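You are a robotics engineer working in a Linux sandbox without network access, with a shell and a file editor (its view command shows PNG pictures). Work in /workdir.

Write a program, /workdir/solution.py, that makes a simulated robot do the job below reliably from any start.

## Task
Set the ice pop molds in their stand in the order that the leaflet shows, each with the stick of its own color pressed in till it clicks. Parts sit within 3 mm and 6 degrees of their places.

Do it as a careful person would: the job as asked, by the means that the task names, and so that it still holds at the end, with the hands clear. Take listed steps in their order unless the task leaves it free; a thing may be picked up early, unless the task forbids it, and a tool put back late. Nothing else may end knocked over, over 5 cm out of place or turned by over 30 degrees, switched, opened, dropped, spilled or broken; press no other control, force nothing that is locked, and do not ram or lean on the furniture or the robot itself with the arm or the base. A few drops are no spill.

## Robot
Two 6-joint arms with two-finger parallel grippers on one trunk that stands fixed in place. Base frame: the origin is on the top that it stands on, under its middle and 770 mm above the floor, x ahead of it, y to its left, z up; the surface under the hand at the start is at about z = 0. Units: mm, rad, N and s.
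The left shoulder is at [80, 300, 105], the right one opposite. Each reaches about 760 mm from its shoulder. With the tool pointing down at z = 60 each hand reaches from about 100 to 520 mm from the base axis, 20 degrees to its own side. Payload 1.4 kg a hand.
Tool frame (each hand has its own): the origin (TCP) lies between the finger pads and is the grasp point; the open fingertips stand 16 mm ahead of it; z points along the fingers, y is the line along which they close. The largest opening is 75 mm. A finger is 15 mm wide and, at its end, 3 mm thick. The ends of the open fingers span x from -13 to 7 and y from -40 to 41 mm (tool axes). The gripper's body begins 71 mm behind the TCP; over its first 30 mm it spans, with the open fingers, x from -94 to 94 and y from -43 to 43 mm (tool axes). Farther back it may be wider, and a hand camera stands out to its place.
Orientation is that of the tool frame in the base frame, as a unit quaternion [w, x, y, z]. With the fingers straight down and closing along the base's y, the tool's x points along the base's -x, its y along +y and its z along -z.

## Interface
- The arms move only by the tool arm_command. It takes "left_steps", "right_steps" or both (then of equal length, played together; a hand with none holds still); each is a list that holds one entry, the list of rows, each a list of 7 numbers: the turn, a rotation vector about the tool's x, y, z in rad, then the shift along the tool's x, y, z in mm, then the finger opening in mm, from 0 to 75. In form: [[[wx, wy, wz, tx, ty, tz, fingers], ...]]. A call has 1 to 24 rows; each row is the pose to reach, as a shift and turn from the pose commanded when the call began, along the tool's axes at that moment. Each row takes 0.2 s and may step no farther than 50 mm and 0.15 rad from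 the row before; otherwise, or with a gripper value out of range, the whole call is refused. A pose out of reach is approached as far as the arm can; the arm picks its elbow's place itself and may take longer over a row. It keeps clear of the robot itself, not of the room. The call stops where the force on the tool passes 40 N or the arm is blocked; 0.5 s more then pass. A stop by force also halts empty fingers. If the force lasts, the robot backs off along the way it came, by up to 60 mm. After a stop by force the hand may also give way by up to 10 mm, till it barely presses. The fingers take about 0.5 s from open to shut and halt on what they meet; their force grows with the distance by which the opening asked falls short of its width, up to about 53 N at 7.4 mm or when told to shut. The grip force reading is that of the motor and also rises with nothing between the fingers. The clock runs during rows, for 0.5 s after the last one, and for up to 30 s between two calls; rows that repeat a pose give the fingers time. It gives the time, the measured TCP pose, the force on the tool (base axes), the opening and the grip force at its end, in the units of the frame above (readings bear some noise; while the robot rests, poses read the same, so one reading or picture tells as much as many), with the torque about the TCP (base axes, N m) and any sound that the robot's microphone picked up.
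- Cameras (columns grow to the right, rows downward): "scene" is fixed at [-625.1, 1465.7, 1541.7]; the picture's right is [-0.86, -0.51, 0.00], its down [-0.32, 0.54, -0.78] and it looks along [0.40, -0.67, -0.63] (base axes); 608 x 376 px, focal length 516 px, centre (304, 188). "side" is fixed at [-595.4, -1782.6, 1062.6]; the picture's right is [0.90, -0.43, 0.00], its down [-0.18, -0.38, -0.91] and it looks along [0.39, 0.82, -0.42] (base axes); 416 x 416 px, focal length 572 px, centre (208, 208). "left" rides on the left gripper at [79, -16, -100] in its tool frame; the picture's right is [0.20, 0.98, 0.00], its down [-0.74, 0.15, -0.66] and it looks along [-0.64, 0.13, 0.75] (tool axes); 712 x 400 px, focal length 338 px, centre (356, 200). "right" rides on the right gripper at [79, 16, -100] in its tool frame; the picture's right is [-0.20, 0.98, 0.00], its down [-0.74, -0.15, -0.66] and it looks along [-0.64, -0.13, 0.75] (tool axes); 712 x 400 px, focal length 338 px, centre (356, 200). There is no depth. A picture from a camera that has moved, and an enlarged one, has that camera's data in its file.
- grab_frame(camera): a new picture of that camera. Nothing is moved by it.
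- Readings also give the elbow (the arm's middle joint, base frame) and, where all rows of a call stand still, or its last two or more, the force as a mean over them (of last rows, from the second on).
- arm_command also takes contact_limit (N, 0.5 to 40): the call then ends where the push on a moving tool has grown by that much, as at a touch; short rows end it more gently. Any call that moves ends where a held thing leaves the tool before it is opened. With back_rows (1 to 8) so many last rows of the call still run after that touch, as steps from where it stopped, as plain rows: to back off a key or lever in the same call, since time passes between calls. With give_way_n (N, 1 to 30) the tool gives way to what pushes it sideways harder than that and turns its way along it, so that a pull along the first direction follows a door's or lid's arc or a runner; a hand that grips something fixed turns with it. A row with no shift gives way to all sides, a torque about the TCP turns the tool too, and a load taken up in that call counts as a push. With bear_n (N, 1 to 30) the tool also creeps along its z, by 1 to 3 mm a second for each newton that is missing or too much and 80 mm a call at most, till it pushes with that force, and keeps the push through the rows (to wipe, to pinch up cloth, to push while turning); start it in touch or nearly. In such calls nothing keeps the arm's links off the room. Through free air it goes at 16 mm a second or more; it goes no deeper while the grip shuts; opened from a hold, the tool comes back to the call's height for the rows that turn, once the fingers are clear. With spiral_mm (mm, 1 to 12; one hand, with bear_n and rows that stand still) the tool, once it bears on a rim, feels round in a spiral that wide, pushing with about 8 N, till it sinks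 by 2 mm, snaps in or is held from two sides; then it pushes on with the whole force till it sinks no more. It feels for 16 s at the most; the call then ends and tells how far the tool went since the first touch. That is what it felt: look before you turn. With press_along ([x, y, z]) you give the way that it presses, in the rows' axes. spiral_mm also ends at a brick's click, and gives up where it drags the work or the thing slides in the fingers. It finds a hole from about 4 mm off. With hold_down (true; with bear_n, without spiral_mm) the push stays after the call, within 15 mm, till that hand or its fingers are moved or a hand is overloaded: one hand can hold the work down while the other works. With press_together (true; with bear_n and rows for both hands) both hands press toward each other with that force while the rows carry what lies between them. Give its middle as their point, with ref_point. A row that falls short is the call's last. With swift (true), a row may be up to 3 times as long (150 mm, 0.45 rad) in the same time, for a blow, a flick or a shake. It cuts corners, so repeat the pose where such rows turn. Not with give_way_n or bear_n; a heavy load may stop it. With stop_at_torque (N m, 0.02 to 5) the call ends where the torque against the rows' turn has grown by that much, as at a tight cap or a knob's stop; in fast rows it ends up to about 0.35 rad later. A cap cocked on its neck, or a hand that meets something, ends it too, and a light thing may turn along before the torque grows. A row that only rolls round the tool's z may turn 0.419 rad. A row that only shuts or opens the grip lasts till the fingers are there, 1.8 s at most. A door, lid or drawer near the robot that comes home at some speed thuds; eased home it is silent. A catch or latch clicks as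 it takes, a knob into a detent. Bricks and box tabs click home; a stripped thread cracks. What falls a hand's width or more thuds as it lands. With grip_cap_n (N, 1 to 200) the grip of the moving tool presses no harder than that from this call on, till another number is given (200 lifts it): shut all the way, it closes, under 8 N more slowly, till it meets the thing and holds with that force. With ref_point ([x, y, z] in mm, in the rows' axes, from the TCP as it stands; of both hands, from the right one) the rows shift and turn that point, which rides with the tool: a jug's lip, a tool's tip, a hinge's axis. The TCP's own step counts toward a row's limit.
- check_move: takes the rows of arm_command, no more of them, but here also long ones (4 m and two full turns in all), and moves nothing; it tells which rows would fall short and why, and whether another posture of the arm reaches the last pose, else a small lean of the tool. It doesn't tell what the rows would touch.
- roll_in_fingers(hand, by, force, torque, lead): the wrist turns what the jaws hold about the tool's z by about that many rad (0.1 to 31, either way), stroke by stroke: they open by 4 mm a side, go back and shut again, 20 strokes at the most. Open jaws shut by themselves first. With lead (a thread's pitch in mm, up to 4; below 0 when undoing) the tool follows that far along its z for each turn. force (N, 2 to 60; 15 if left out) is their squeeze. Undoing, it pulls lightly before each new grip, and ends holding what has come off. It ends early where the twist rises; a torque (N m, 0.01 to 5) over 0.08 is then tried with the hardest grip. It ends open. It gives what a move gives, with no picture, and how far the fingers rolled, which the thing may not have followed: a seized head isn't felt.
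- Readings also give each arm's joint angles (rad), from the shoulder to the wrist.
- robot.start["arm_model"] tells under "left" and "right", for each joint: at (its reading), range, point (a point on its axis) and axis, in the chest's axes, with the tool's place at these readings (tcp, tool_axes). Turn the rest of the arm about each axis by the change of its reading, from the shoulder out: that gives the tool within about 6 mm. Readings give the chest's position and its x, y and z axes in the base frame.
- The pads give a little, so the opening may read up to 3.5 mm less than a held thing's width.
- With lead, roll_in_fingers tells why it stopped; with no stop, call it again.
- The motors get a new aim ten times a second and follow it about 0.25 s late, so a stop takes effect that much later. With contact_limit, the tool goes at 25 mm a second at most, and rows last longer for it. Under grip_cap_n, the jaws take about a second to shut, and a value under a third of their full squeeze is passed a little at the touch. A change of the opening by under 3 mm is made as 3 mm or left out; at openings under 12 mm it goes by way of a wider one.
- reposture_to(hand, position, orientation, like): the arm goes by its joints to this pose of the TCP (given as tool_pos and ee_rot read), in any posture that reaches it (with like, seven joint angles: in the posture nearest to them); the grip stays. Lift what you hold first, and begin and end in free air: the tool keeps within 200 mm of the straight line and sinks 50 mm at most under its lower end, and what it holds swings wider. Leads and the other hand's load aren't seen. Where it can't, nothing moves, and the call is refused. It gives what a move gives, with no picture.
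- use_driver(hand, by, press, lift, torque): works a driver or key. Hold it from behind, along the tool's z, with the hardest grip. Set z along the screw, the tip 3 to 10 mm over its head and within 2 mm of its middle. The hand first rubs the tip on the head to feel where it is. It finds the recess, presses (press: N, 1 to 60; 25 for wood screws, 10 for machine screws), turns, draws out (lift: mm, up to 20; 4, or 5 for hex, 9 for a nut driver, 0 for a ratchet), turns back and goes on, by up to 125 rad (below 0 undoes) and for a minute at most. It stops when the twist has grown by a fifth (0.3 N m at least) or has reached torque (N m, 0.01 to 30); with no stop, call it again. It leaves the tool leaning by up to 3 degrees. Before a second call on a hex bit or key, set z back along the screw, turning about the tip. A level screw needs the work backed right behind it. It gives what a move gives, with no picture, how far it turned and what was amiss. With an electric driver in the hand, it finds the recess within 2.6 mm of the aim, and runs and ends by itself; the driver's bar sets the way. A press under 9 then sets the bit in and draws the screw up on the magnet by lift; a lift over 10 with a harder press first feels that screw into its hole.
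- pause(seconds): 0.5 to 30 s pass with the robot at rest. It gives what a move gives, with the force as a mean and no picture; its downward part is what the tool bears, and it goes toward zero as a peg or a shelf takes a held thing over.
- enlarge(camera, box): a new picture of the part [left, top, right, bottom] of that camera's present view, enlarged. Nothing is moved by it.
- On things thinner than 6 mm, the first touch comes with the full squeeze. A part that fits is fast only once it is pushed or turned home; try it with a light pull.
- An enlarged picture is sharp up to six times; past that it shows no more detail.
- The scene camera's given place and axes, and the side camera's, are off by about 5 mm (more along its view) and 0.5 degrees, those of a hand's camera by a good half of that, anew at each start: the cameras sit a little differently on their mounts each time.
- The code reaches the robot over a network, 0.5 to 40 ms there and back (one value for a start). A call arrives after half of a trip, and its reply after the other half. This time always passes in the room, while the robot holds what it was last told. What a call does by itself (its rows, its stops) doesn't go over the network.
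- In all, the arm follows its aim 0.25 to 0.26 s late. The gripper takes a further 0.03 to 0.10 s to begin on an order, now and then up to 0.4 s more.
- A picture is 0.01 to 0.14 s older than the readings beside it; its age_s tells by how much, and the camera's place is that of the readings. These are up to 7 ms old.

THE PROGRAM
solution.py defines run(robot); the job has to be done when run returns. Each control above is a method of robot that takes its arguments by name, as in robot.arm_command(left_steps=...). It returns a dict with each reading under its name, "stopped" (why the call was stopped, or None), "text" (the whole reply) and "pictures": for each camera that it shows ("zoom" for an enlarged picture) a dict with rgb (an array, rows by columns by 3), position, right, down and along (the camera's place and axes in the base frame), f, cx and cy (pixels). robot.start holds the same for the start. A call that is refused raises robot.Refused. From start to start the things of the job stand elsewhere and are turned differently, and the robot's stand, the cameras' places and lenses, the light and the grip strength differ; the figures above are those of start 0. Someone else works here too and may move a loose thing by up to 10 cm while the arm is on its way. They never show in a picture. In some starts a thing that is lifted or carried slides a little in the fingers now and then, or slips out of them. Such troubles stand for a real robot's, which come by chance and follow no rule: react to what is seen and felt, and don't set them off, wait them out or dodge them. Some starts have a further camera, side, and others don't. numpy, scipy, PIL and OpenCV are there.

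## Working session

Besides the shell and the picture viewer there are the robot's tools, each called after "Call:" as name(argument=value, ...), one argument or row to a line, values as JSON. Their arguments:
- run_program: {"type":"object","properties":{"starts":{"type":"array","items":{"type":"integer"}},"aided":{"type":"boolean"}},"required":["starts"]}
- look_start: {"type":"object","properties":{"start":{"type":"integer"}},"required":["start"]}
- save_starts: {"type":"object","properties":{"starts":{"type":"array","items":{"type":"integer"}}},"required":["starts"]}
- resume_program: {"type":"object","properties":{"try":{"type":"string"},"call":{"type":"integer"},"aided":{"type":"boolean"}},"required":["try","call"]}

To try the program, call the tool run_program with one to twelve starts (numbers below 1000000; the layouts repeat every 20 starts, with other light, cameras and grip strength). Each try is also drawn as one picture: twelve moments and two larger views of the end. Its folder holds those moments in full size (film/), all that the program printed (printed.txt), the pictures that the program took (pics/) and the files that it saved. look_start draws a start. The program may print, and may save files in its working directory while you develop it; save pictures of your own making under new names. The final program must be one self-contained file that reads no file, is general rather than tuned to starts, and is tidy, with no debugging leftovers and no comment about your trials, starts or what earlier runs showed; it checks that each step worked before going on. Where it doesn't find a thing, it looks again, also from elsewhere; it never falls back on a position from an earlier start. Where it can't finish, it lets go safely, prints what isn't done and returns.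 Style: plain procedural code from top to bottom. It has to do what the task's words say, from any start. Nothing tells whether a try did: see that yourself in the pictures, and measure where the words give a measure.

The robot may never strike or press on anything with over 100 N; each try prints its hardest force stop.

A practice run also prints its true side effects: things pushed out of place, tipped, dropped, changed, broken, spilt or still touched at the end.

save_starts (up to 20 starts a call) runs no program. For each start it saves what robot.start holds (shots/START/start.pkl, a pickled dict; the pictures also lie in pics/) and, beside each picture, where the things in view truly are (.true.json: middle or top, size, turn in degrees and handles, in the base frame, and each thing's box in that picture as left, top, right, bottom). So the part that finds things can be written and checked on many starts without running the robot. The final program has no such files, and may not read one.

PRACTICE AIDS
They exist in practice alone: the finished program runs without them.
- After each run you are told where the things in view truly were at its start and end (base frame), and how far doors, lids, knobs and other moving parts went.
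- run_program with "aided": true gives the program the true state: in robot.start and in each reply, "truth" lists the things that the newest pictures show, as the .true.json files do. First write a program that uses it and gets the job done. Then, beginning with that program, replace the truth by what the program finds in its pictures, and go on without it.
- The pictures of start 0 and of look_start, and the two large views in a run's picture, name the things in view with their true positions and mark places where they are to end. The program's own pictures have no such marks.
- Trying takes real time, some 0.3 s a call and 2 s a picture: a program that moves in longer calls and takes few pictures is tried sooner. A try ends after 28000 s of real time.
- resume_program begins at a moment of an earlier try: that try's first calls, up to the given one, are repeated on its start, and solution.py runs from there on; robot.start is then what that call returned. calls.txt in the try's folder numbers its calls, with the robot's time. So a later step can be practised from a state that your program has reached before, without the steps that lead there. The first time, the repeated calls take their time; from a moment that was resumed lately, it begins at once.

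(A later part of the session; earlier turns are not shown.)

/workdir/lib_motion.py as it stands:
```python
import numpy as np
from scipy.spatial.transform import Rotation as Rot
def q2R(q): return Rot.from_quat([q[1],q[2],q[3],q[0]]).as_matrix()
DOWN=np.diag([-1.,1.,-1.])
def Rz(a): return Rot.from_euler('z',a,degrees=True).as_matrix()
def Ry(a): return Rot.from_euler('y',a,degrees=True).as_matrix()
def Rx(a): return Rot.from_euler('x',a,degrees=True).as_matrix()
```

Call:
run_program(
  starts=[0],
  aided=true,
)

```text
start 0: the program ran to its end; ended at 20 s after 23 calls; force stops 0; side effects: none; picture: runs/003_start0/film.png
truly, at the start (base frame, mm): red ice pop mold middle [315.0, 230.0, 53.0], turned -90.0 degrees; orange ice pop mold middle [237.0, 380.0, 53.0], turned -90.0 degrees; yellow ice pop mold middle [393.0, 305.0, 53.0], turned -90.0 degrees; green ice pop mold middle [237.0, 230.0, 53.0], turned -90.0 degrees; teal ice pop mold middle [315.0, 380.0, 53.0], turned -90.0 degrees; blue ice pop mold middle [393.0, 230.0, 53.0], turned -90.0 degrees; purple ice pop mold middle [237.0, 305.0, 53.0], turned -90.0 degrees; pink ice pop mold middle [393.0, 380.0, 53.0], turned -90.0 degrees; red ice pop stick middle [237.0, -360.0, 66.0], turned -90.0 degrees; orange ice pop stick middle [392.0, -285.0, 66.0], turned -90.0 degrees; yellow ice pop stick middle [316.0, -210.0, 66.0], turned -90.0 degrees; green ice pop stick middle [392.0, -360.0, 66.0], turned -90.0 degrees; teal ice pop stick middle [236.0, -210.0, 66.0], turned -90.0 degrees; blue ice pop stick middle [316.0, -360.0, 66.0], turned -90.0 degrees; purple ice pop stick middle [392.0, -210.0, 66.0], turned -90.0 degrees; pink ice pop stick middle [237.0,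 -285.0, 66.0], turned -90.0 degrees
truly, at the end (base frame, mm): red ice pop mold middle [315.0, 230.0, 53.0], turned -90.0 degrees; orange ice pop mold middle [237.0, 380.0, 53.0], turned -90.0 degrees; yellow ice pop mold middle [393.0, 305.0, 53.0], turned -90.0 degrees; green ice pop mold middle [237.0, 230.0, 53.0], turned -90.0 degrees; teal ice pop mold middle [315.0, 380.0, 53.0], turned -90.0 degrees; blue ice pop mold middle [393.0, 230.0, 53.0], turned -90.0 degrees; purple ice pop mold middle [237.0, 305.0, 53.0], turned -90.0 degrees; pink ice pop mold middle [393.0, 380.0, 53.0], turned -90.0 degrees; red ice pop stick middle [237.0, -360.0, 66.0], turned -90.0 degrees; orange ice pop stick middle [392.0, -285.0, 66.0], turned -90.0 degrees; yellow ice pop stick middle [316.0, -210.0, 66.0], turned -90.0 degrees; green ice pop stick middle [392.0, -360.0, 66.0], turned -90.0 degrees; teal ice pop stick middle [236.0, -210.0, 66.0], turned -90.0 degrees; blue ice pop stick middle [316.0, -360.0, 66.0], turned -90.0 degrees; purple ice pop stick middle [392.0, -210.0, 66.0], turned -90.0 degrees; pink ice pop stick middle [237.0, -285.0, 66.0], turned -90.0 degrees
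left [400. 300. 220.] -> [397.5, 298.4, 148.0] [-0.1  0.8  0.2] None [] [5.5, -0.9, 2.8]
time: 0.8
left_tool_pos: [397.5, 298.4, 148.0]
left_ee_rot: [-0.007, -0.002, 1.0, -0.001]
left_force: [5.5, -0.9, 2.8]
left_moment: [-0.04, 0.05, 0.03]
left_gripper_width: 75.0
left_finger_force: 0.1
left_joint angles: [0.003, 0.459, 0.0, 1.169, 1.527, 1.569, 0.007]
left_elbow: [196.9, 299.1, 342.1]
left hand out of reach, approached as far as the arm can: row 1 (row 1: joint 4 at its end (1 is at the shoulder); short by 7.0 mm and 0.0 rad)
right_tool_pos: [399.0, -294.7, 127.0]
right_ee_rot: [-0.01, -0.007, 1.0, 0.007]
right_force: [-0.1, 0.5, -0.9]
right_moment: [0.0, -0.03, -0.02]
right_gripper_width: 75.0
right_finger_force: 0.1
right_joint angles: [0.009, 0.459, 0.0, 1.255, 1.449, 1.557, -0.003]
right_elbow: [197.1, -299.2, 341.9]
left joints allow a turn about the tool's z of: [2.094, -2.094]
chest position: [-0.0, -0.2, 105.1]
chest axes: [[1.0, 0.0, 0.0], [0.0, 1.0, 0.0], [0.0, 0.0, 1.0]]
right [ 400. -300.  220.] -> [398.4, -295.6, 147.4] [0.8 1.  0.7] None [] [-0.1, 0.7, 0.7]
taken
left [280. 300. 220.] -> [281.6, 297.4, 148.6] [-0.1  1.   0.2] None [] [0.6, 0.3, -0.9]
right [ 280. -300.  220.] -> [282.0, -296.6, 147.4] [0.8 0.6 0.7] None [] [3.9, 0.9, 3.1]
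left [280. 100. 220.] -> [276.1, 98.0, 151.2] [-0.1  0.8  0.1] None [] [-3.4, 3.7, -3.6]
left [280.   0. 220.] -> [277.8, 14.7, 149.4] [-0.3  0.6  0.1] None [] [3.0, -2.6, 2.0]
2.00 times; it has an f, cx and cy of its own
left [280.   0. 260.] -> [280.0, 13.6, 186.9] [-0.1  1.1  0.1] None [] [3.2, -3.5, 3.6]
left [230.   0. 220.] -> [230.3, 12.0, 149.7] [-0.7  0.7  0.2] None [] [2.6, -3.4, 2.3]
left [280.   0. 170.] -> [268.7, 14.2, 112.1] [-1.7  2.2  0. ] None [] [-6.8, 2.3, 4.9]
left [280.   0. 220.] -> [278.2, 13.6, 147.3] [-0.8  1.4  0.5] None [] [-4.3, 4.0, -2.6]
left [280. 300. 220.] -> [279.9, 310.8, 145.6] [-0.5  1.   0.3] None [] [4.6, -0.9, 2.4]
right [280.   0. 220.] -> [274.9, -8.8, 150.1] [0.9 1.  0.9] None [] [-3.7, -4.0, -2.7]
right [ 280. -300.  220.] -> [279.9, -308.7, 144.7] [0.5 0.7 0.3] None [] [-0.2, 0.7, -0.7]
```

```bash
cd /workdir; ls -R runs/003_start0 | head -70; cat runs/003_start0/calls.txt | cut -c1-200; grep -n "out of reach" runs/003_start0/printed.txt | head
```

```text
runs/003_start0:
calls.txt
film
film.png
log.pkl
pics
printed.txt
solution.py

runs/003_start0/film:
00_0s.png
01_0s.png
02_1s.png
03_1s.png
04_7s.png
05_7s.png
06_15s.png
07_15s.png
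08_20s.png
09_20s.png
10_20s.png
11_20s.png

runs/003_start0/pics:
000_left.json
000_left.png
000_right.json
000_right.png
000_scene.json
000_scene.png
000_side.json
000_side.png
003_scene.json
003_scene.png
005_left.json
005_left.png
007_right.json
007_right.png
009_left.json
009_left.png
012_left.json
012_left.png
013_zoom.json
013_zoom.png
015_left.json
015_left.png
017_left.json
017_left.png
019_left.json
019_left.png
024_right.json
024_right.png
1 0.8 s arm_command
2 1.5 s arm_command
3 1.5 s grab_frame
4 2.8 s arm_command
5 2.8 s grab_frame
6 4.1 s arm_command
7 4.1 s grab_frame
8 6.1 s arm_command
9 6.1 s grab_frame
10 7.4 s arm_command
11 7.4 s grab_frame
12 7.4 s enlarge
13 8.7 s arm_command
14 8.7 s grab_frame
15 10.1 s arm_command
16 10.1 s grab_frame
17 11.2 s arm_command
18 11.2 s grab_frame
19 12.1 s arm_command
20 14.6 s arm_command
21 17.1 s arm_command
22 17.1 s grab_frame
23 19.7 s arm_command
11:left hand out of reach, approached as far as the arm can: row 1 (row 1: joint 4 at its end (1 is at the shoulder); short by 7.0 mm and 0.0 rad)
```

View /workdir/runs/003_start0/film.png

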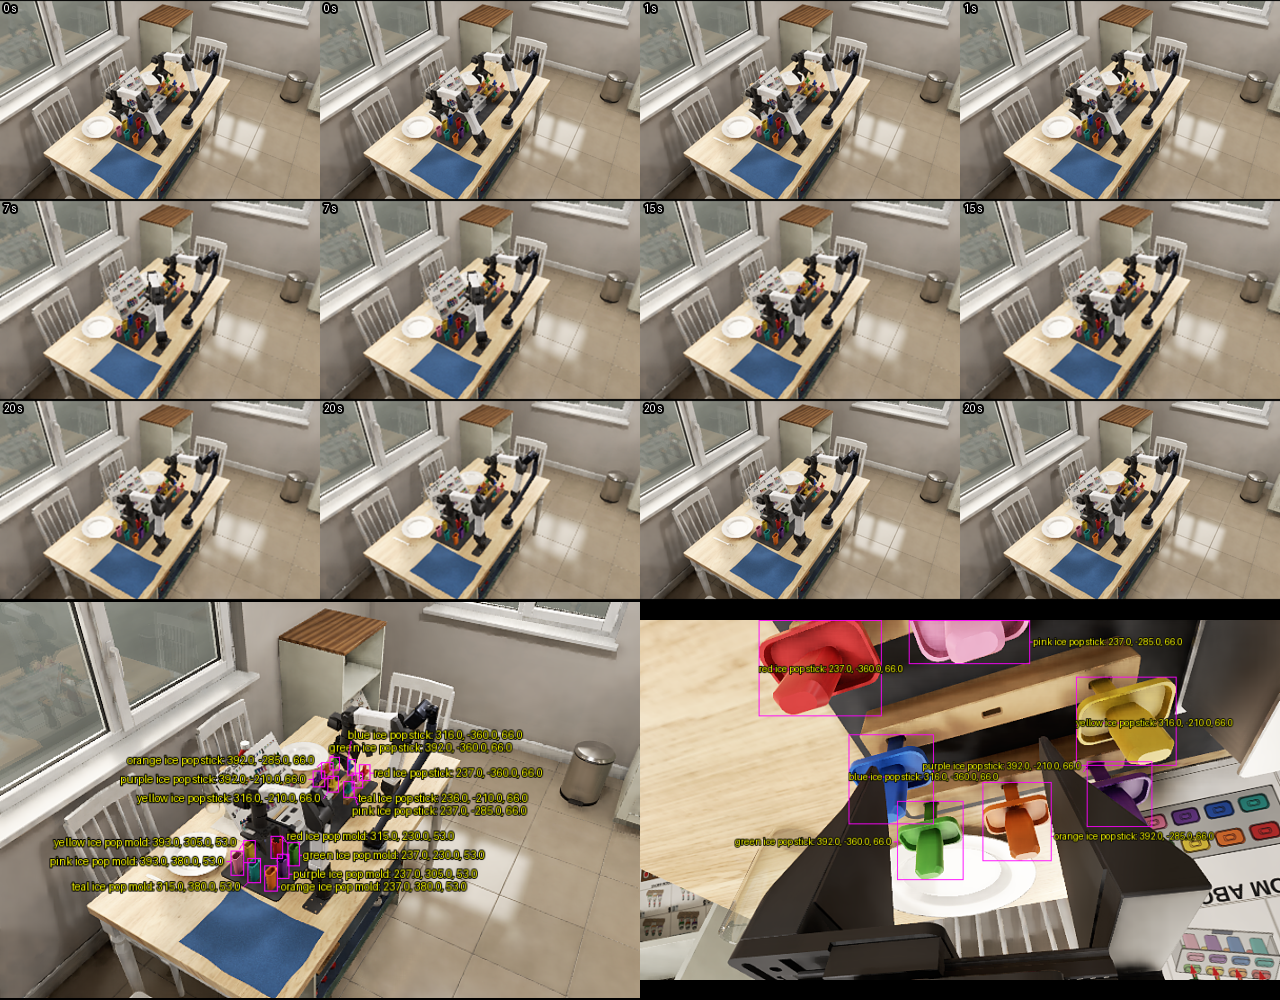

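```bash
cd /workdir; cat > mont.py <<'EOF'
import sys,cv2,numpy as np
out=sys.argv[1]; cols=int(sys.argv[2]); rot=sys.argv[3]=='r'
ims=[cv2.imread(f) for f in sys.argv[4:]]
if rot: ims=[i[::-1,::-1] for i in ims]
h=max(i.shape[0] for i in ims); w=max(i.shape[1] for i in ims)
ims=[cv2.copyMakeBorder(np.ascontiguousarray(i),0,h-i.shape[0],0,w-i.shape[1],cv2.BORDER_CONSTANT) for i in ims]
while len(ims)%cols: ims.append(np.zeros_like(ims[0]))
cv2.imwrite(out,np.vstack([np.hstack(ims[k:k+cols]) for k in range(0,len(ims),cols)]))
EOF
P=runs/003_start0/pics; python3 mont.py v/a.png 2 r $P/005_left.png $P/009_left.png $P/012_left.png $P/015_left.png $P/017_left.png $P/024_right.png
```

```text
(no output)
```

View /workdir/v/a.png

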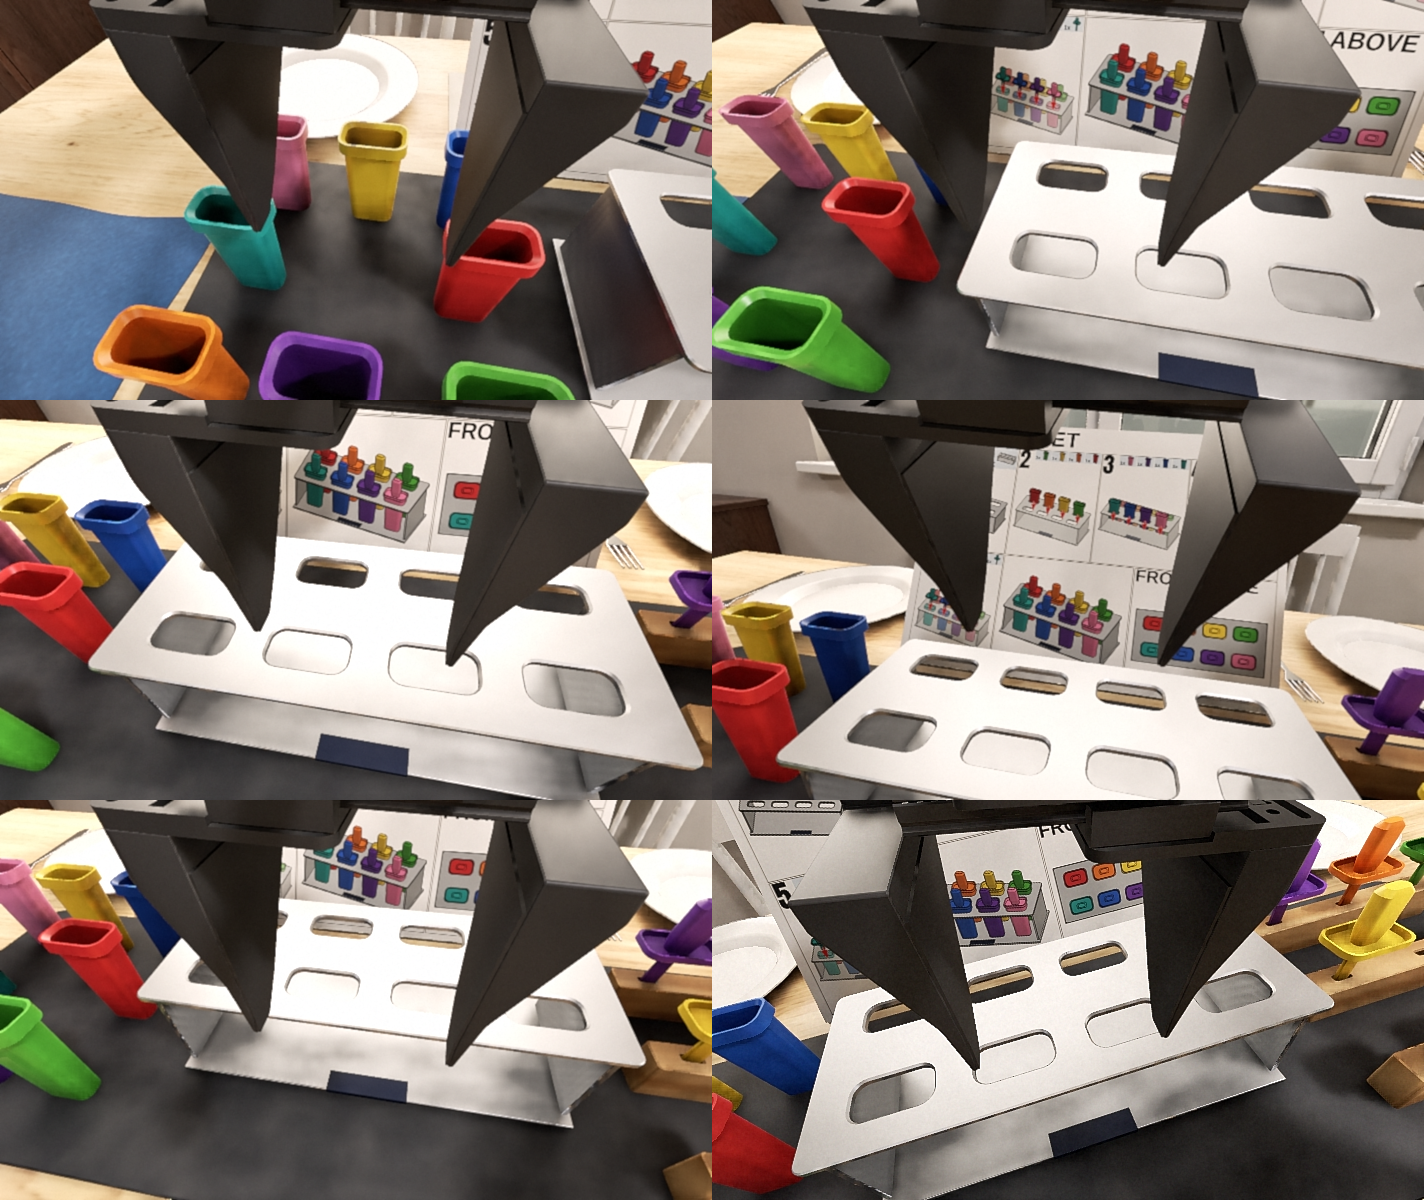

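```bash
cd /workdir; python3 -c "
import pickle,cv2,numpy as np
ims=[]
for i in range(20):
    s=pickle.load(open(f'shots/{i}/start.pkl','rb'))
    ims.append(s['pictures']['right']['rgb'][::-1,::-1,::-1][100:400,0:300])
cv2.imwrite('v/a.png',np.vstack([np.hstack(ims[k:k+5]) for k in (0,5,10,15)]))
"
```

```text
(no output)
```

View /workdir/v/a.png

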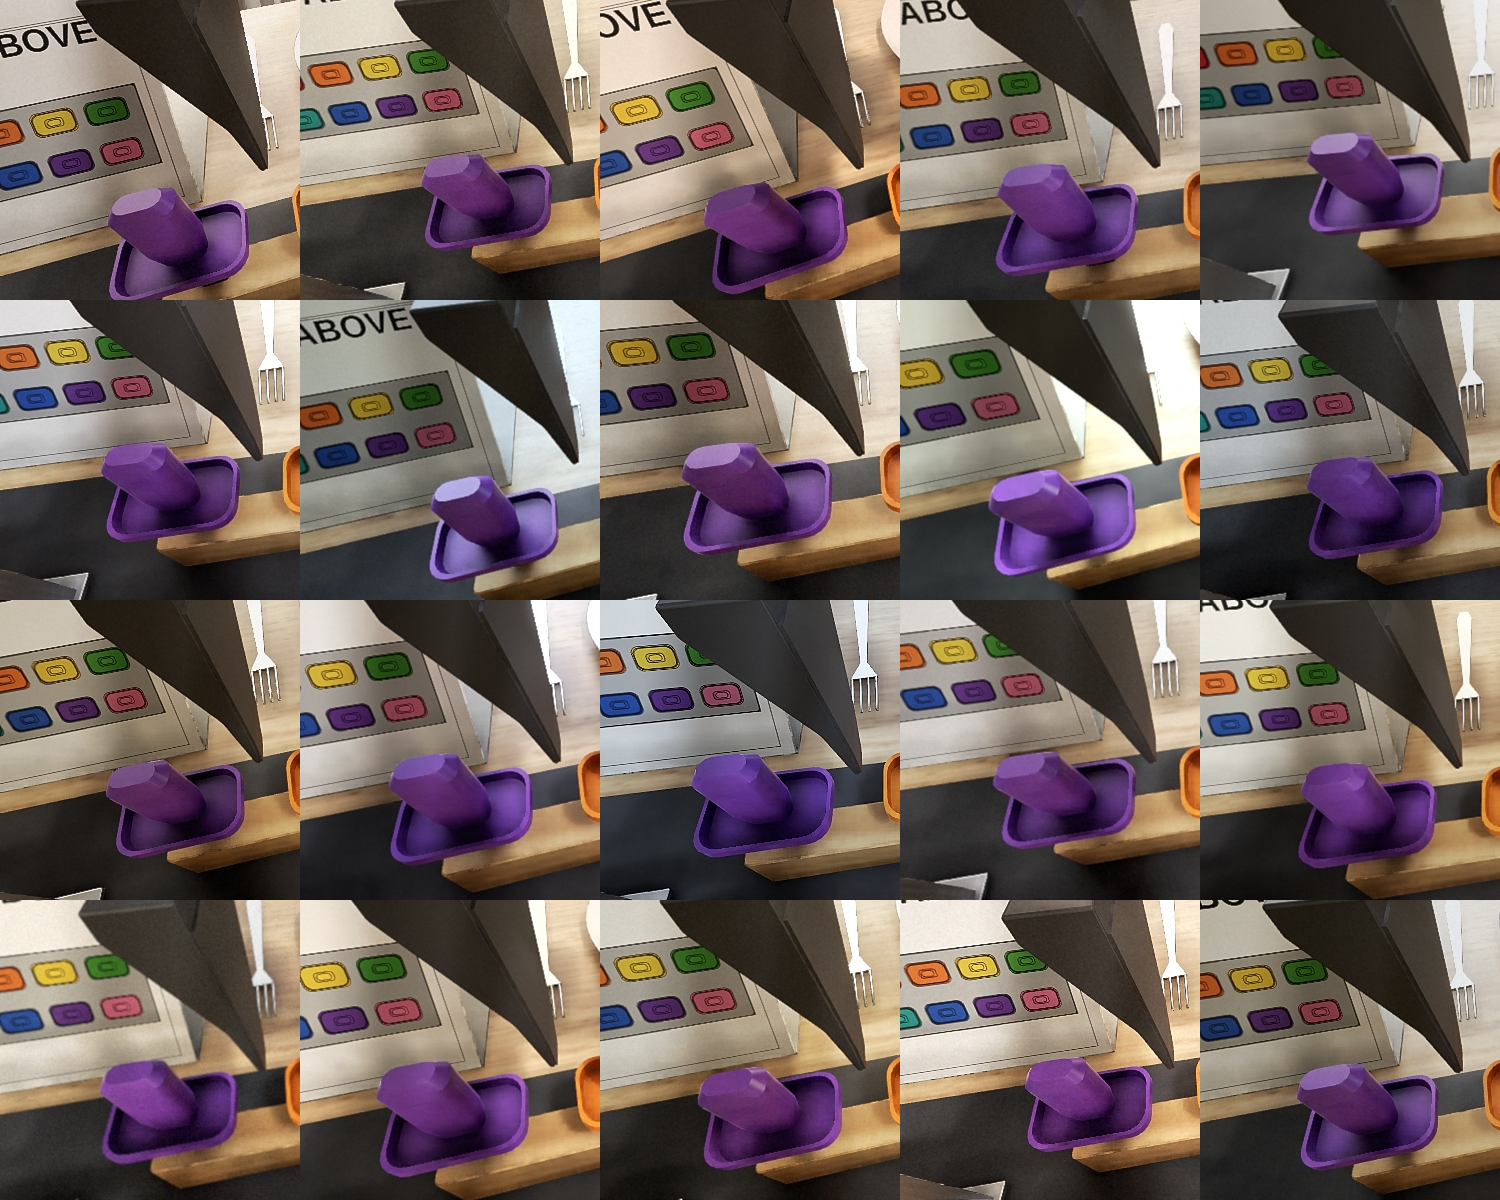

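```bash
cd /workdir; cat > kin.py <<'EOF'
import numpy as np,pickle
from scipy.spatial.transform import Rotation as Rot
from scipy.optimize import least_squares
from lib_motion import *
s0=pickle.load(open('/workdir/shots/0/start.pkl','rb'))
def fk(h,q,s=s0):
    m=s['arm_model'][h]; R=np.eye(3); t=np.zeros(3)
    for i in range(7):
        a=np.array(m['axis'][i]); 
        if not a.any(): continue
        p=np.array(m['point'][i]); Ri=Rot.from_rotvec(a/np.linalg.norm(a)*(q[i]-m['at'][i])).as_matrix()
        t=t+R@(p-Ri@p); R=R@Ri
    return R@np.array(m['tcp'])+t+np.array(s['chest position']), R@np.array(m['tool_axes']).T
def ik(h,p,R,q0=None):
    m=s0['arm_model'][h]; idx=[0,1,3,4,5,6]
    q=np.array(m['at'] if q0 is None else q0,float)
    def f(x):
        q[idx]=x; P,RR=fk(h,q)
        return np.r_[P-p,200*Rot.from_matrix(RR@R.T).as_rotvec()]
    r=least_squares(f,q[idx]); q[idx]=r.x
    return q.copy(),np.abs(r.fun).max()
if __name__=='__main__':
    log=pickle.load(open('runs/003_start0/log.pkl','rb'))
    for r in log:
        if 'left_joint angles' in r:
            p,R=fk('left',r['left_joint angles']); print((p-r['left_tool_pos']).round(1), np.degrees(Rot.from_matrix(R@q2R(r['left_ee_rot']).T).as_rotvec()).round(2), r['left_joint angles'])
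    for tilt in (0,5,10,15,20,30,45):
        out=[]
        for rad in (150,180,220,260,300,350,400,450,500):
            zs=[z for z in range(60,400,5) if ik('left',np.array([60+rad,300,z]),Ry(-tilt)@DOWN)[0][4]<1.535]
            out.append(max(zs) if zs else None)
        print(tilt,out)
EOF
python3 kin.py
```

```text
[ 0.3 -0.2  0. ] [ 0.02 -0.04  0.  ] [0.003, 0.459, 0.0, 1.169, 1.527, 1.569, 0.007]
[ 0.2 -0.  -0.1] [ 0.02 -0.04  0.  ] [0.003, 0.459, 0.0, 1.171, 1.527, 1.569, 0.007]
[-0.1 -0.3  0.1] [ 0.02 -0.04 -0.17] [0.009, -0.007, 0.0, 1.742, 1.424, 1.569, 0.01]
[-0.  -0.3 -0.2] [ 0.03 -0.04  0.06] [0.009, -0.005, 0.0, 1.742, 1.424, 1.569, 0.012]
[-0.2  0.2 -0.2] [0.06 0.13 0.01] [0.654, 0.234, 0.0, 1.463, 1.457, 1.56, 0.656]
[ 0.5 -0.   0.2] [-0.06 -0.03  0.  ] [0.822, 0.473, 0.0, 1.141, 1.529, 1.559, 0.824]
[ 0.3  0.2 -0.1] [ 0.14  0.02 -0.08] [0.977, 0.246, 0.0, 1.295, 1.358, 1.913, 0.935]
[ 0.4 -0.3  0.3] [-0.09 -0.    0.06] [0.922, 0.342, 0.0, 1.326, 1.47, 1.553, 0.927]
[ 0.1 -0.5  0.5] [-0.03  0.01  0.06] [0.826, 0.431, 0.0, 1.356, 1.358, 1.522, 0.827]
[ 0.  -0.1  0.2] [-0.06 -0.   -0.05] [0.817, 0.478, 0.0, 1.145, 1.524, 1.543, 0.824]
[ 0.3 -0.3  0.1] [-0.09 -0.06 -0.05] [-0.047, -0.012, 0.0, 1.759, 1.412, 1.562, -0.042]
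[ 0.3 -0.2  0.1] [-0.09 -0.06 -0.05] [-0.047, -0.012, 0.0, 1.759, 1.412, 1.562, -0.042]
[ 0.3 -0.2  0.1] [-0.09 -0.06 -0.05] [-0.047, -0.012, 0.0, 1.759, 1.412, 1.562, -0.042]
0 [165, 175, 175, 175, 165, 145, 110, None, None]
5 [180, 190, 195, 195, 190, 170, 140, 90, None]
10 [195, 205, 215, 215, 210, 195, 170, 125, None]
15 [210, 220, 235, 235, 235, 220, 200, 160, 395]
20 [225, 240, 250, 260, 255, 250, 225, 190, 395]
30 [265, 280, 295, 305, 305, 300, 280, 250, 395]
45 [330, 350, 365, 375, 375, 370, 355, 395, 395]
```

```bash
cd /workdir; cat > exp_head.py <<'EOF'
import numpy as np, pickle, cv2
from scipy.spatial.transform import Rotation as Rot
def q2R(q): return Rot.from_quat([q[1],q[2],q[3],q[0]]).as_matrix()
DOWN=np.diag([-1.,1.,-1.])
def Rz(a): return Rot.from_euler('z',a,degrees=True).as_matrix()
def Ry(a): return Rot.from_euler('y',a,degrees=True).as_matrix()
def Rx(a): return Rot.from_euler('x',a,degrees=True).as_matrix()
def ori(az,tilt): return Rz(az)@Ry(-tilt)@DOWN
cmd={h:[np.array([400.,300 if h=='left' else -300,130.]),DOWN.copy()] for h in ('left','right')}
log=[]; S={}
def move(h,p,R,g=75,tag='',**kw):
    robot=S['robot']
    p0,R0=cmd[h]; p=np.array(p,float)
    w=Rot.from_matrix(R0.T@R).as_rotvec(); t=R0.T@(p-p0)
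    n=int(max(1,np.ceil(np.linalg.norm(t)/30),np.ceil(np.linalg.norm(w)/0.12)))
    rows=[list(w*(i+1)/n)+list(t*(i+1)/n)+[g] for i in range(n)]
    r=robot.arm_command(**{h+'_steps':[rows]},**kw)
    cmd[h]=[p,R]
    print(h,p.round(1),'->',r[h+'_tool_pos'],np.degrees(Rot.from_matrix(q2R(r[h+'_ee_rot'])@R.T).as_rotvec()).round(1),r['stopped'],r[h+'_force'],'OUT' if 'out of reach' in r['text'] else '')
    r['cmd']=(h,p,R); S['last']=r
    log.append(r)
    return r
def pic(c):
    r=S['robot'].grab_frame(camera=c); r['state']=S.get('last'); log.append(r); return r
def zoom(c,box):
    r=S['robot'].enlarge(camera=c,box=box); r['state']=S.get('last'); r['zoom_of']=c; log.append(r); return r
EOF
cat exp_head.py > solution.py; cat >> solution.py <<'EOF'
def run(robot):
    S['robot']=robot
    move('left',[380,300,200],ori(0,25))
    move('right',[380,-300,200],ori(0,25))
    move('left',[280,300,200],ori(0,10)); pic('left')
    zoom('left',[280,120,480,260])
    move('right',[280,-300,200],ori(0,10)); pic('right')
    zoom('right',[230,120,430,260])
    move('left',[330,60,260],ori(-10,35)); r=pic('left'); print(r.keys())
    zoom('left',[200,40,560,280])
    move('left',[300,100,230],ori(-70,30)); pic('left')
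    move('right',[320,-200,170],ori(0,0)); pic('left')
    zoom('left',[150,60,560,330])
    move('right',[320,-200,170],ori(0,0),g=20); pic('right'); pic('left')
    move('right',[280,-300,200],ori(0,10))
    move('left',[280,300,200],ori(0,10))
    pickle.dump(log,open('log.pkl','wb'))
EOF
```

```text
(no output)
```

Call:
run_program(
  starts=[1],
)

```text
start 1: the program ran to its end; ended at 16 s after 21 calls; force stops 0; side effects: none; picture: runs/004_start1/film.png
truly, at the start (base frame, mm): red ice pop mold middle [315.0, 230.0, 53.0], turned -90.0 degrees; orange ice pop mold middle [237.0, 380.0, 53.0], turned -90.0 degrees; yellow ice pop mold middle [393.0, 305.0, 53.0], turned -90.0 degrees; green ice pop mold middle [237.0, 230.0, 53.0], turned -90.0 degrees; teal ice pop mold middle [315.0, 380.0, 53.0], turned -90.0 degrees; blue ice pop mold middle [393.0, 230.0, 53.0], turned -90.0 degrees; purple ice pop mold middle [237.0, 305.0, 53.0], turned -90.0 degrees; pink ice pop mold middle [393.0, 380.0, 53.0], turned -90.0 degrees; red ice pop stick middle [237.0, -360.0, 66.0], turned -90.0 degrees; orange ice pop stick middle [393.0, -285.0, 66.0], turned -90.0 degrees; yellow ice pop stick middle [316.0, -210.0, 66.0], turned -90.0 degrees; green ice pop stick middle [392.0, -360.0, 66.0], turned -90.0 degrees; teal ice pop stick middle [236.0, -210.0, 66.0], turned -90.0 degrees; blue ice pop stick middle [316.0, -360.0, 66.0], turned -90.0 degrees; purple ice pop stick middle [392.0, -210.0, 66.0], turned -90.0 degrees; pink ice pop stick middle [237.0, -285.0, 66.0], turned -90.0 degrees
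truly, at the end (base frame, mm): red ice pop mold middle [315.0, 230.0, 53.0], turned -90.0 degrees; orange ice pop mold middle [237.0, 380.0, 53.0], turned -90.0 degrees; yellow ice pop mold middle [393.0, 305.0, 53.0], turned -90.0 degrees; green ice pop mold middle [237.0, 230.0, 53.0], turned -90.0 degrees; teal ice pop mold middle [315.0, 380.0, 53.0], turned -90.0 degrees; blue ice pop mold middle [393.0, 230.0, 53.0], turned -90.0 degrees; purple ice pop mold middle [237.0, 305.0, 53.0], turned -90.0 degrees; pink ice pop mold middle [393.0, 380.0, 53.0], turned -90.0 degrees; red ice pop stick middle [237.0, -360.0, 66.0], turned -90.0 degrees; orange ice pop stick middle [393.0, -285.0, 66.0], turned -90.0 degrees; yellow ice pop stick middle [316.0, -210.0, 66.0], turned -90.0 degrees; green ice pop stick middle [392.0, -360.0, 66.0], turned -90.0 degrees; teal ice pop stick middle [236.0, -210.0, 66.0], turned -90.0 degrees; blue ice pop stick middle [316.0, -360.0, 66.0], turned -90.0 degrees; purple ice pop stick middle [392.0, -210.0, 66.0], turned -90.0 degrees; pink ice pop stick middle [237.0, -285.0, 66.0], turned -90.0 degrees
left [380. 300. 200.] -> [379.2, 297.5, 184.5] [-0.3  1.1 -0.2] None [2.1, -0.2, 2.0] 
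right [ 380. -300.  200.] -> [380.5, -294.3, 191.2] [0.8 2.  0.2] None [3.8, -0.6, 2.9] 
left [280. 300. 200.] -> [281.4, 296.6, 186.2] [-0.1  0.8 -0.2] None [4.0, -0.2, 2.7] 
right [ 280. -300.  200.] -> [280.9, -293.5, 195.5] [ 0.8  1.7 -0. ] None [2.8, -0.3, 1.9] 
left [330.  60. 260.] -> [330.0, 57.8, 247.6] [-0.2  1.1 -0.1] None [-2.0, 3.8, -3.4] 
dict_keys(['stopped', 'text', 'taken', 'pictures', 'state'])
left [300. 100. 230.] -> [300.0, 96.5, 215.8] [-0.1  1.   0.1] None [-1.4, 0.1, -0.8] 
right [ 320. -200.  170.] -> [318.7, -192.7, 165.5] [ 0.7  1.5 -0.1] None [3.1, 0.7, 1.3] 
right [ 320. -200.  170.] -> [318.0, -191.6, 165.6] [0.7 1.9 0. ] None [-0.9, 0.1, -0.8] 
right [ 280. -300.  200.] -> [279.7, -293.1, 193.8] [ 0.9  1.9 -0. ] None [1.0, 0.5, -0.5] 
left [280. 300. 200.] -> [280.0, 296.4, 185.0] [-0.2  1.1 -0.2] None [-1.9, -1.0, -2.0]
```

```bash
cd /workdir; P=runs/004_start1/pics; ls $P/*.png; python3 mont.py v/a.png 2 r $P/004_left.png $P/005_zoom.png $P/007_right.png $P/008_zoom.png $P/010_left.png $P/011_zoom.png; python3 mont.py v/b.png 2 r $P/013_left.png $P/015_left.png $P/016_zoom.png $P/018_right.png; cat $P/005_zoom.json
```

```text
runs/004_start1/pics/000_left.png
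runs/004_start1/pics/000_right.png
runs/004_start1/pics/000_scene.png
runs/004_start1/pics/000_side.png
runs/004_start1/pics/004_left.png
runs/004_start1/pics/005_zoom.png
runs/004_start1/pics/008_right.png
runs/004_start1/pics/009_zoom.png
runs/004_start1/pics/011_left.png
runs/004_start1/pics/012_zoom.png
runs/004_start1/pics/014_left.png
runs/004_start1/pics/017_left.png
runs/004_start1/pics/018_zoom.png
runs/004_start1/pics/020_right.png
runs/004_start1/pics/021_left.png
{"position": [188.6, 280.7, 273.0], "right": [-0.1969, 0.9798, -0.0347], "down": [0.6245, 0.1526, 0.766], "along": [0.7558, 0.1291, -0.642], "f": 964.2, "cx": 287.4, "cy": 228.6, "age_s": 0.048}[ WARN:0@0.027] global loadsave.cpp:275 findDecoder imread_('runs/004_start1/pics/007_right.png'): can't open/read file: check file path/integrity
[ WARN:0@0.027] global loadsave.cpp:275 findDecoder imread_('runs/004_start1/pics/008_zoom.png'): can't open/read file: check file path/integrity
[ WARN:0@0.027] global loadsave.cpp:275 findDecoder imread_('runs/004_start1/pics/010_left.png'): can't open/read file: check file path/integrity
[ WARN:0@0.027] global loadsave.cpp:275 findDecoder imread_('runs/004_start1/pics/011_zoom.png'): can't open/read file: check file path/integrity
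Traceback (most recent call last):
  File "/workdir/mont.py", line 4, in <module>
    if rot: ims=[i[::-1,::-1] for i in ims]
                 ~^^^^^^^^^^^
TypeError: 'NoneType' object is not subscriptable
[ WARN:0@0.008] global loadsave.cpp:275 findDecoder imread_('runs/004_start1/pics/013_left.png'): can't open/read file: check file path/integrity
[ WARN:0@0.008] global loadsave.cpp:275 findDecoder imread_('runs/004_start1/pics/015_left.png'): can't open/read file: check file path/integrity
[ WARN:0@0.008] global loadsave.cpp:275 findDecoder imread_('runs/004_start1/pics/016_zoom.png'): can't open/read file: check file path/integrity
[ WARN:0@0.008] global loadsave.cpp:275 findDecoder imread_('runs/004_start1/pics/018_right.png'): can't open/read file: check file path/integrity
Traceback (most recent call last):
  File "/workdir/mont.py", line 4, in <module>
    if rot: ims=[i[::-1,::-1] for i in ims]
                 ~^^^^^^^^^^^
TypeError: 'NoneType' object is not subscriptable
```

View /workdir/v/a.png

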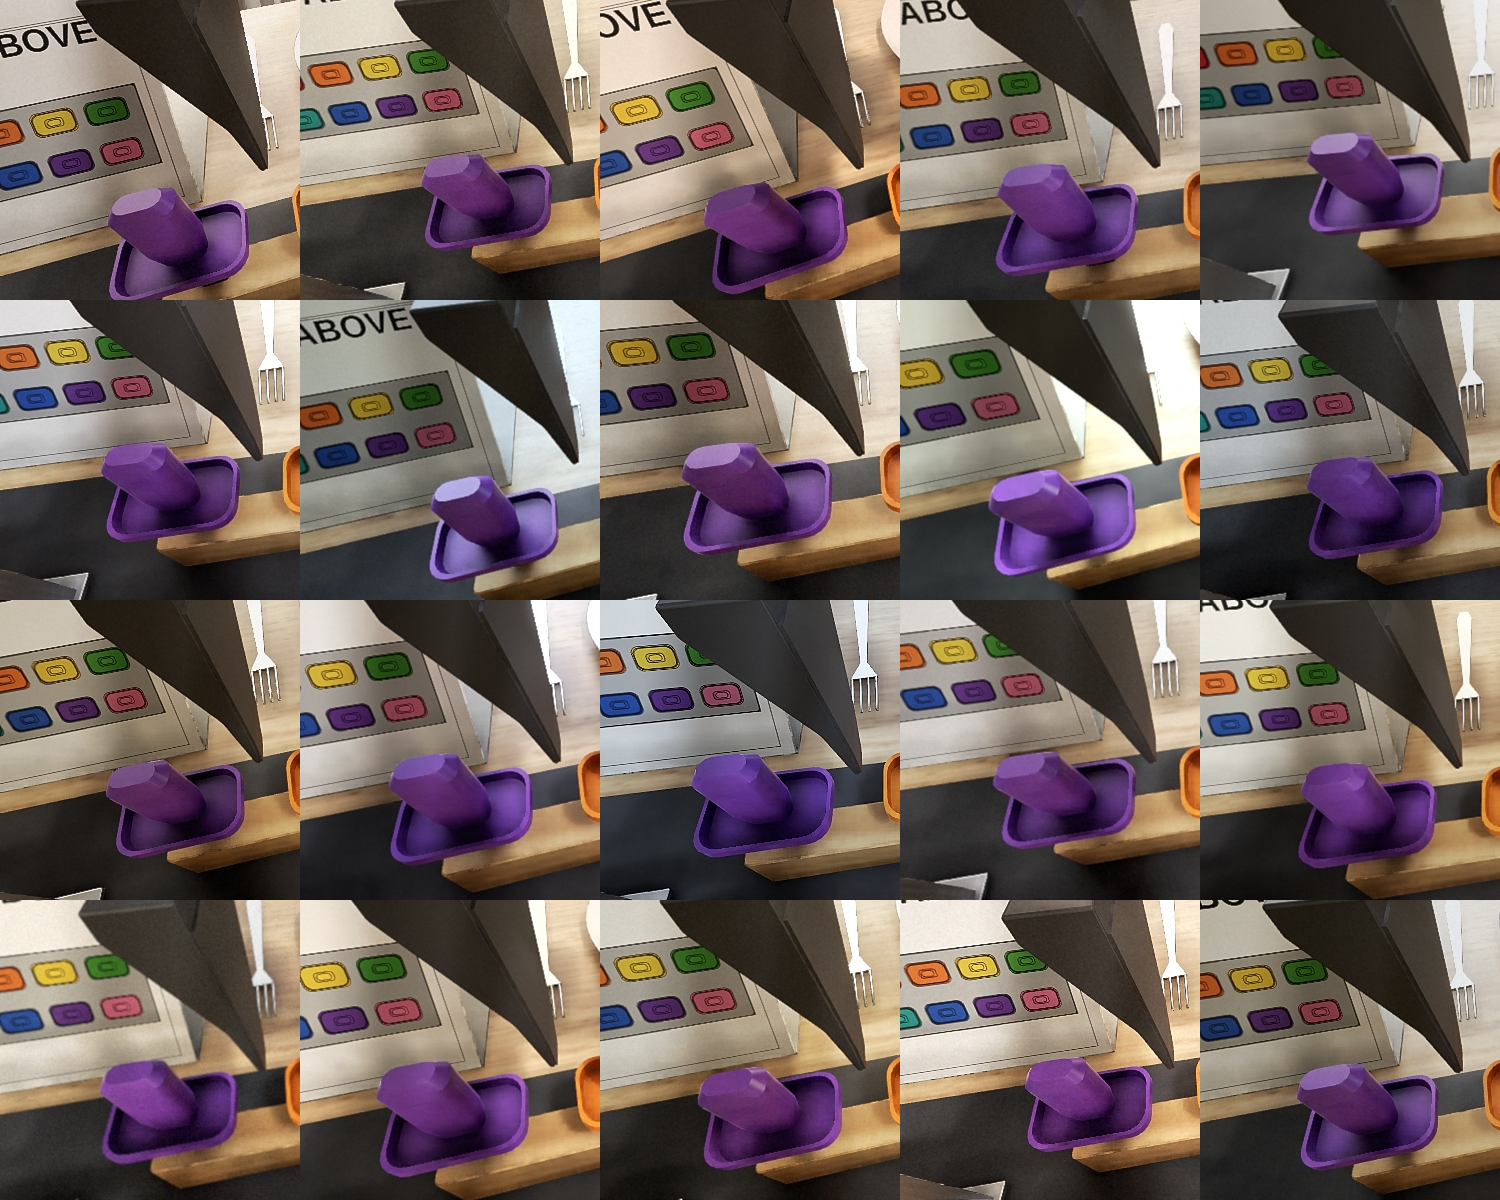

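View /workdir/v/b.png

```text
The path /workdir/v/b.png does not exist. Please provide a valid path.
```

```bash
cd /workdir; P=runs/004_start1/pics; python3 mont.py v/a.png 2 r $P/004_left.png $P/005_zoom.png $P/008_right.png $P/009_zoom.png $P/011_left.png $P/012_zoom.png $P/017_left.png $P/020_right.png
```

```text
(no output)
```

View /workdir/v/a.png

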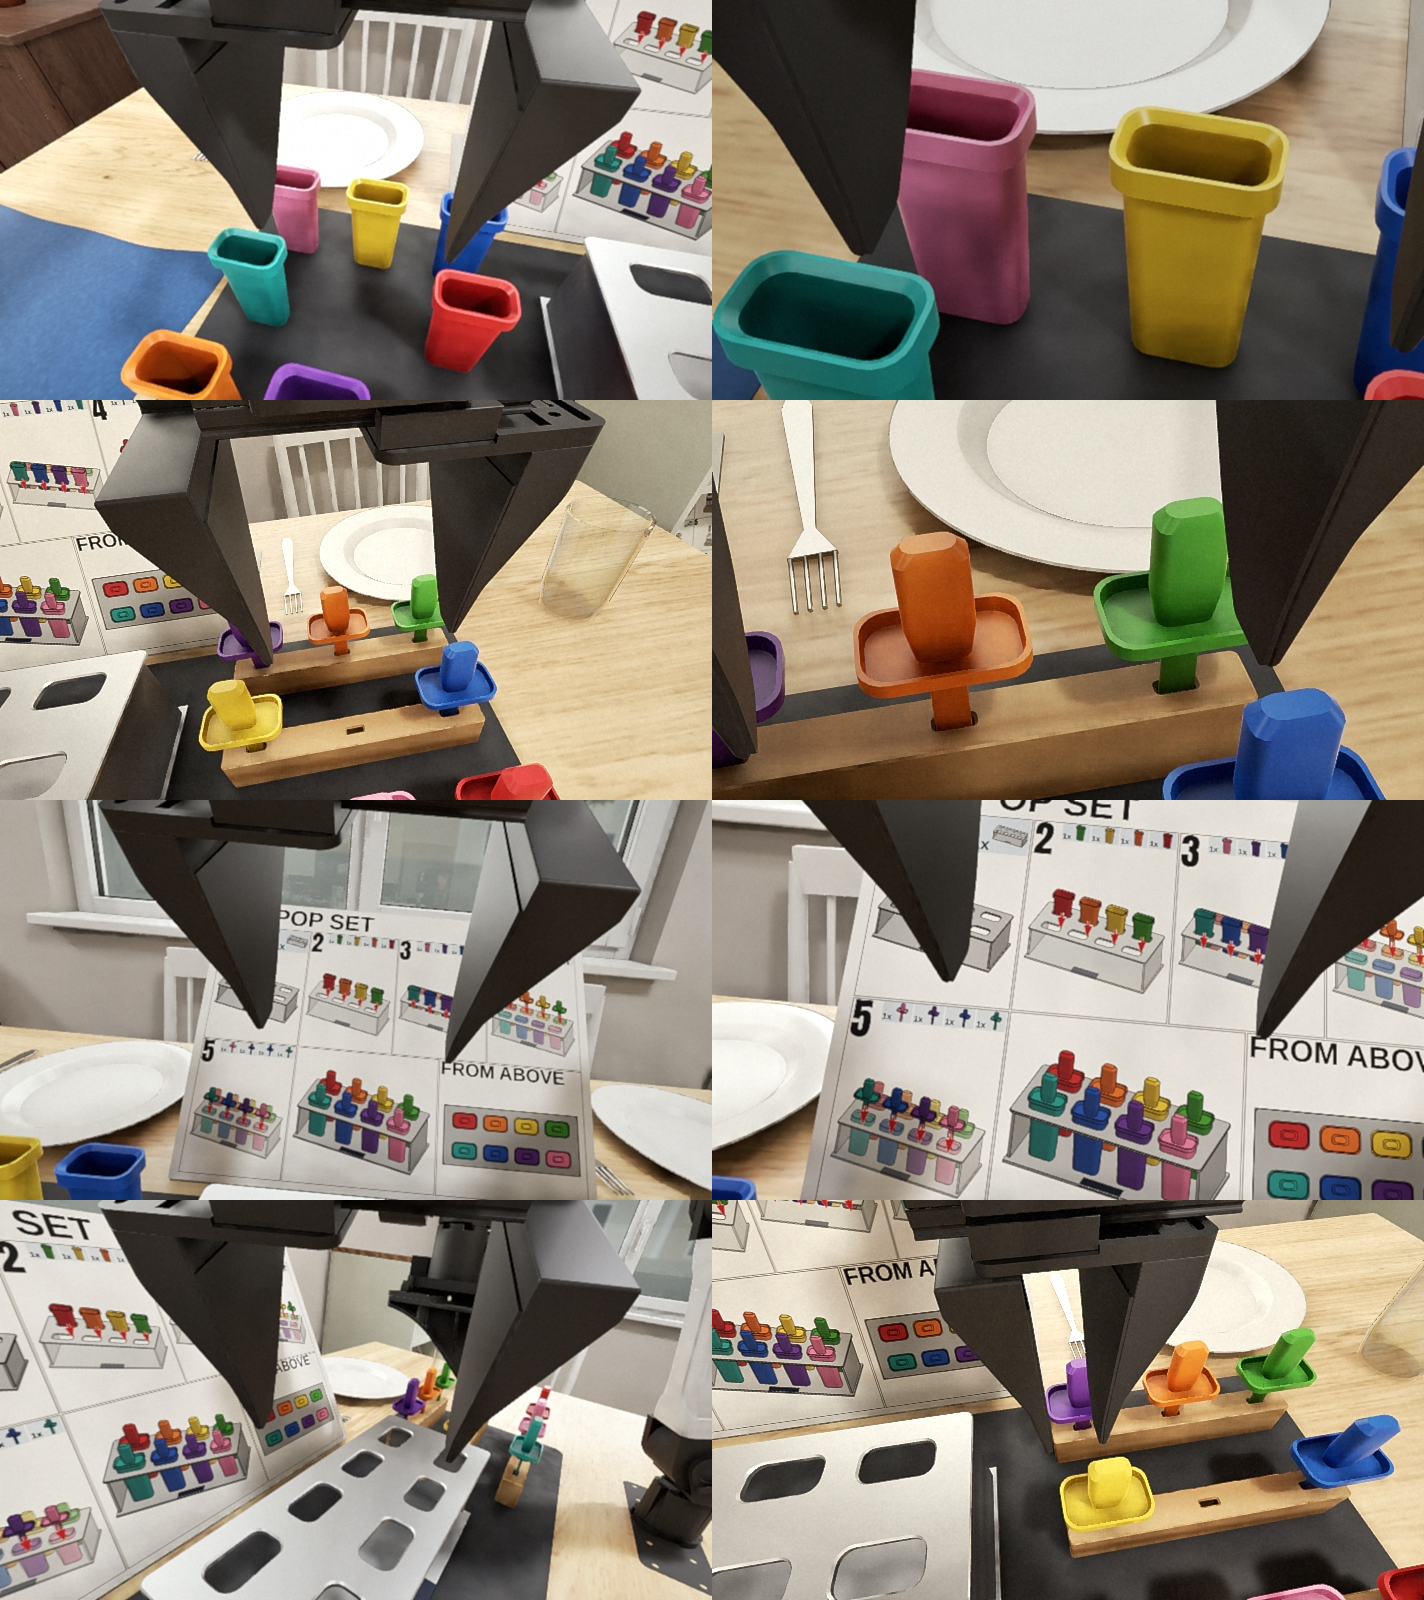

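```bash
cd /workdir; python3 -c "
import pickle,cv2,numpy as np
out=[]
for i in range(20):
    s=pickle.load(open(f'shots/{i}/start.pkl','rb'))
    for c in ('scene','side'):
        p=s['pictures'][c]
        for h in ('left','right'):
            d=np.array(s[h+'_tool_pos'])+[0,0,70]-p['position']; z=d@p['along']
            u=p['cx']+p['f']*d@p['right']/z; v=p['cy']+p['f']*d@p['down']/z
            out.append((p['f']/z,abs(d[1])/np.linalg.norm(d),i,c,h,u,v))
out.sort(key=lambda a:-a[0]*a[1]**3)
ims=[]
for sc,a,i,c,h,u,v in out[:6]:
    s=pickle.load(open(f'shots/{i}/start.pkl','rb')); im=s['pictures'][c]['rgb'][:,:,::-1]
    k=1.3/sc
    M=np.array([[k,0,225-k*u],[0,k,225-k*v]]); ims.append(cv2.warpAffine(im,M,(450,450),flags=cv2.INTER_CUBIC)); print(i,c,h,sc,a)
cv2.imwrite('v/a.png',np.vstack([np.hstack(ims[:3]),np.hstack(ims[3:])]))
"
```

```text
3 side left 0.39900082652864133 0.8577438697511905
3 side right 0.28909635389756216 0.9257424151581961
4 scene left 0.36489437302391486 0.8505963738102851
1 scene left 0.36140301258356955 0.8293486948778621
18 side left 0.29035104935536504 0.8834046990698232
8 scene right 0.34928864030418305 0.8285529250434337
```

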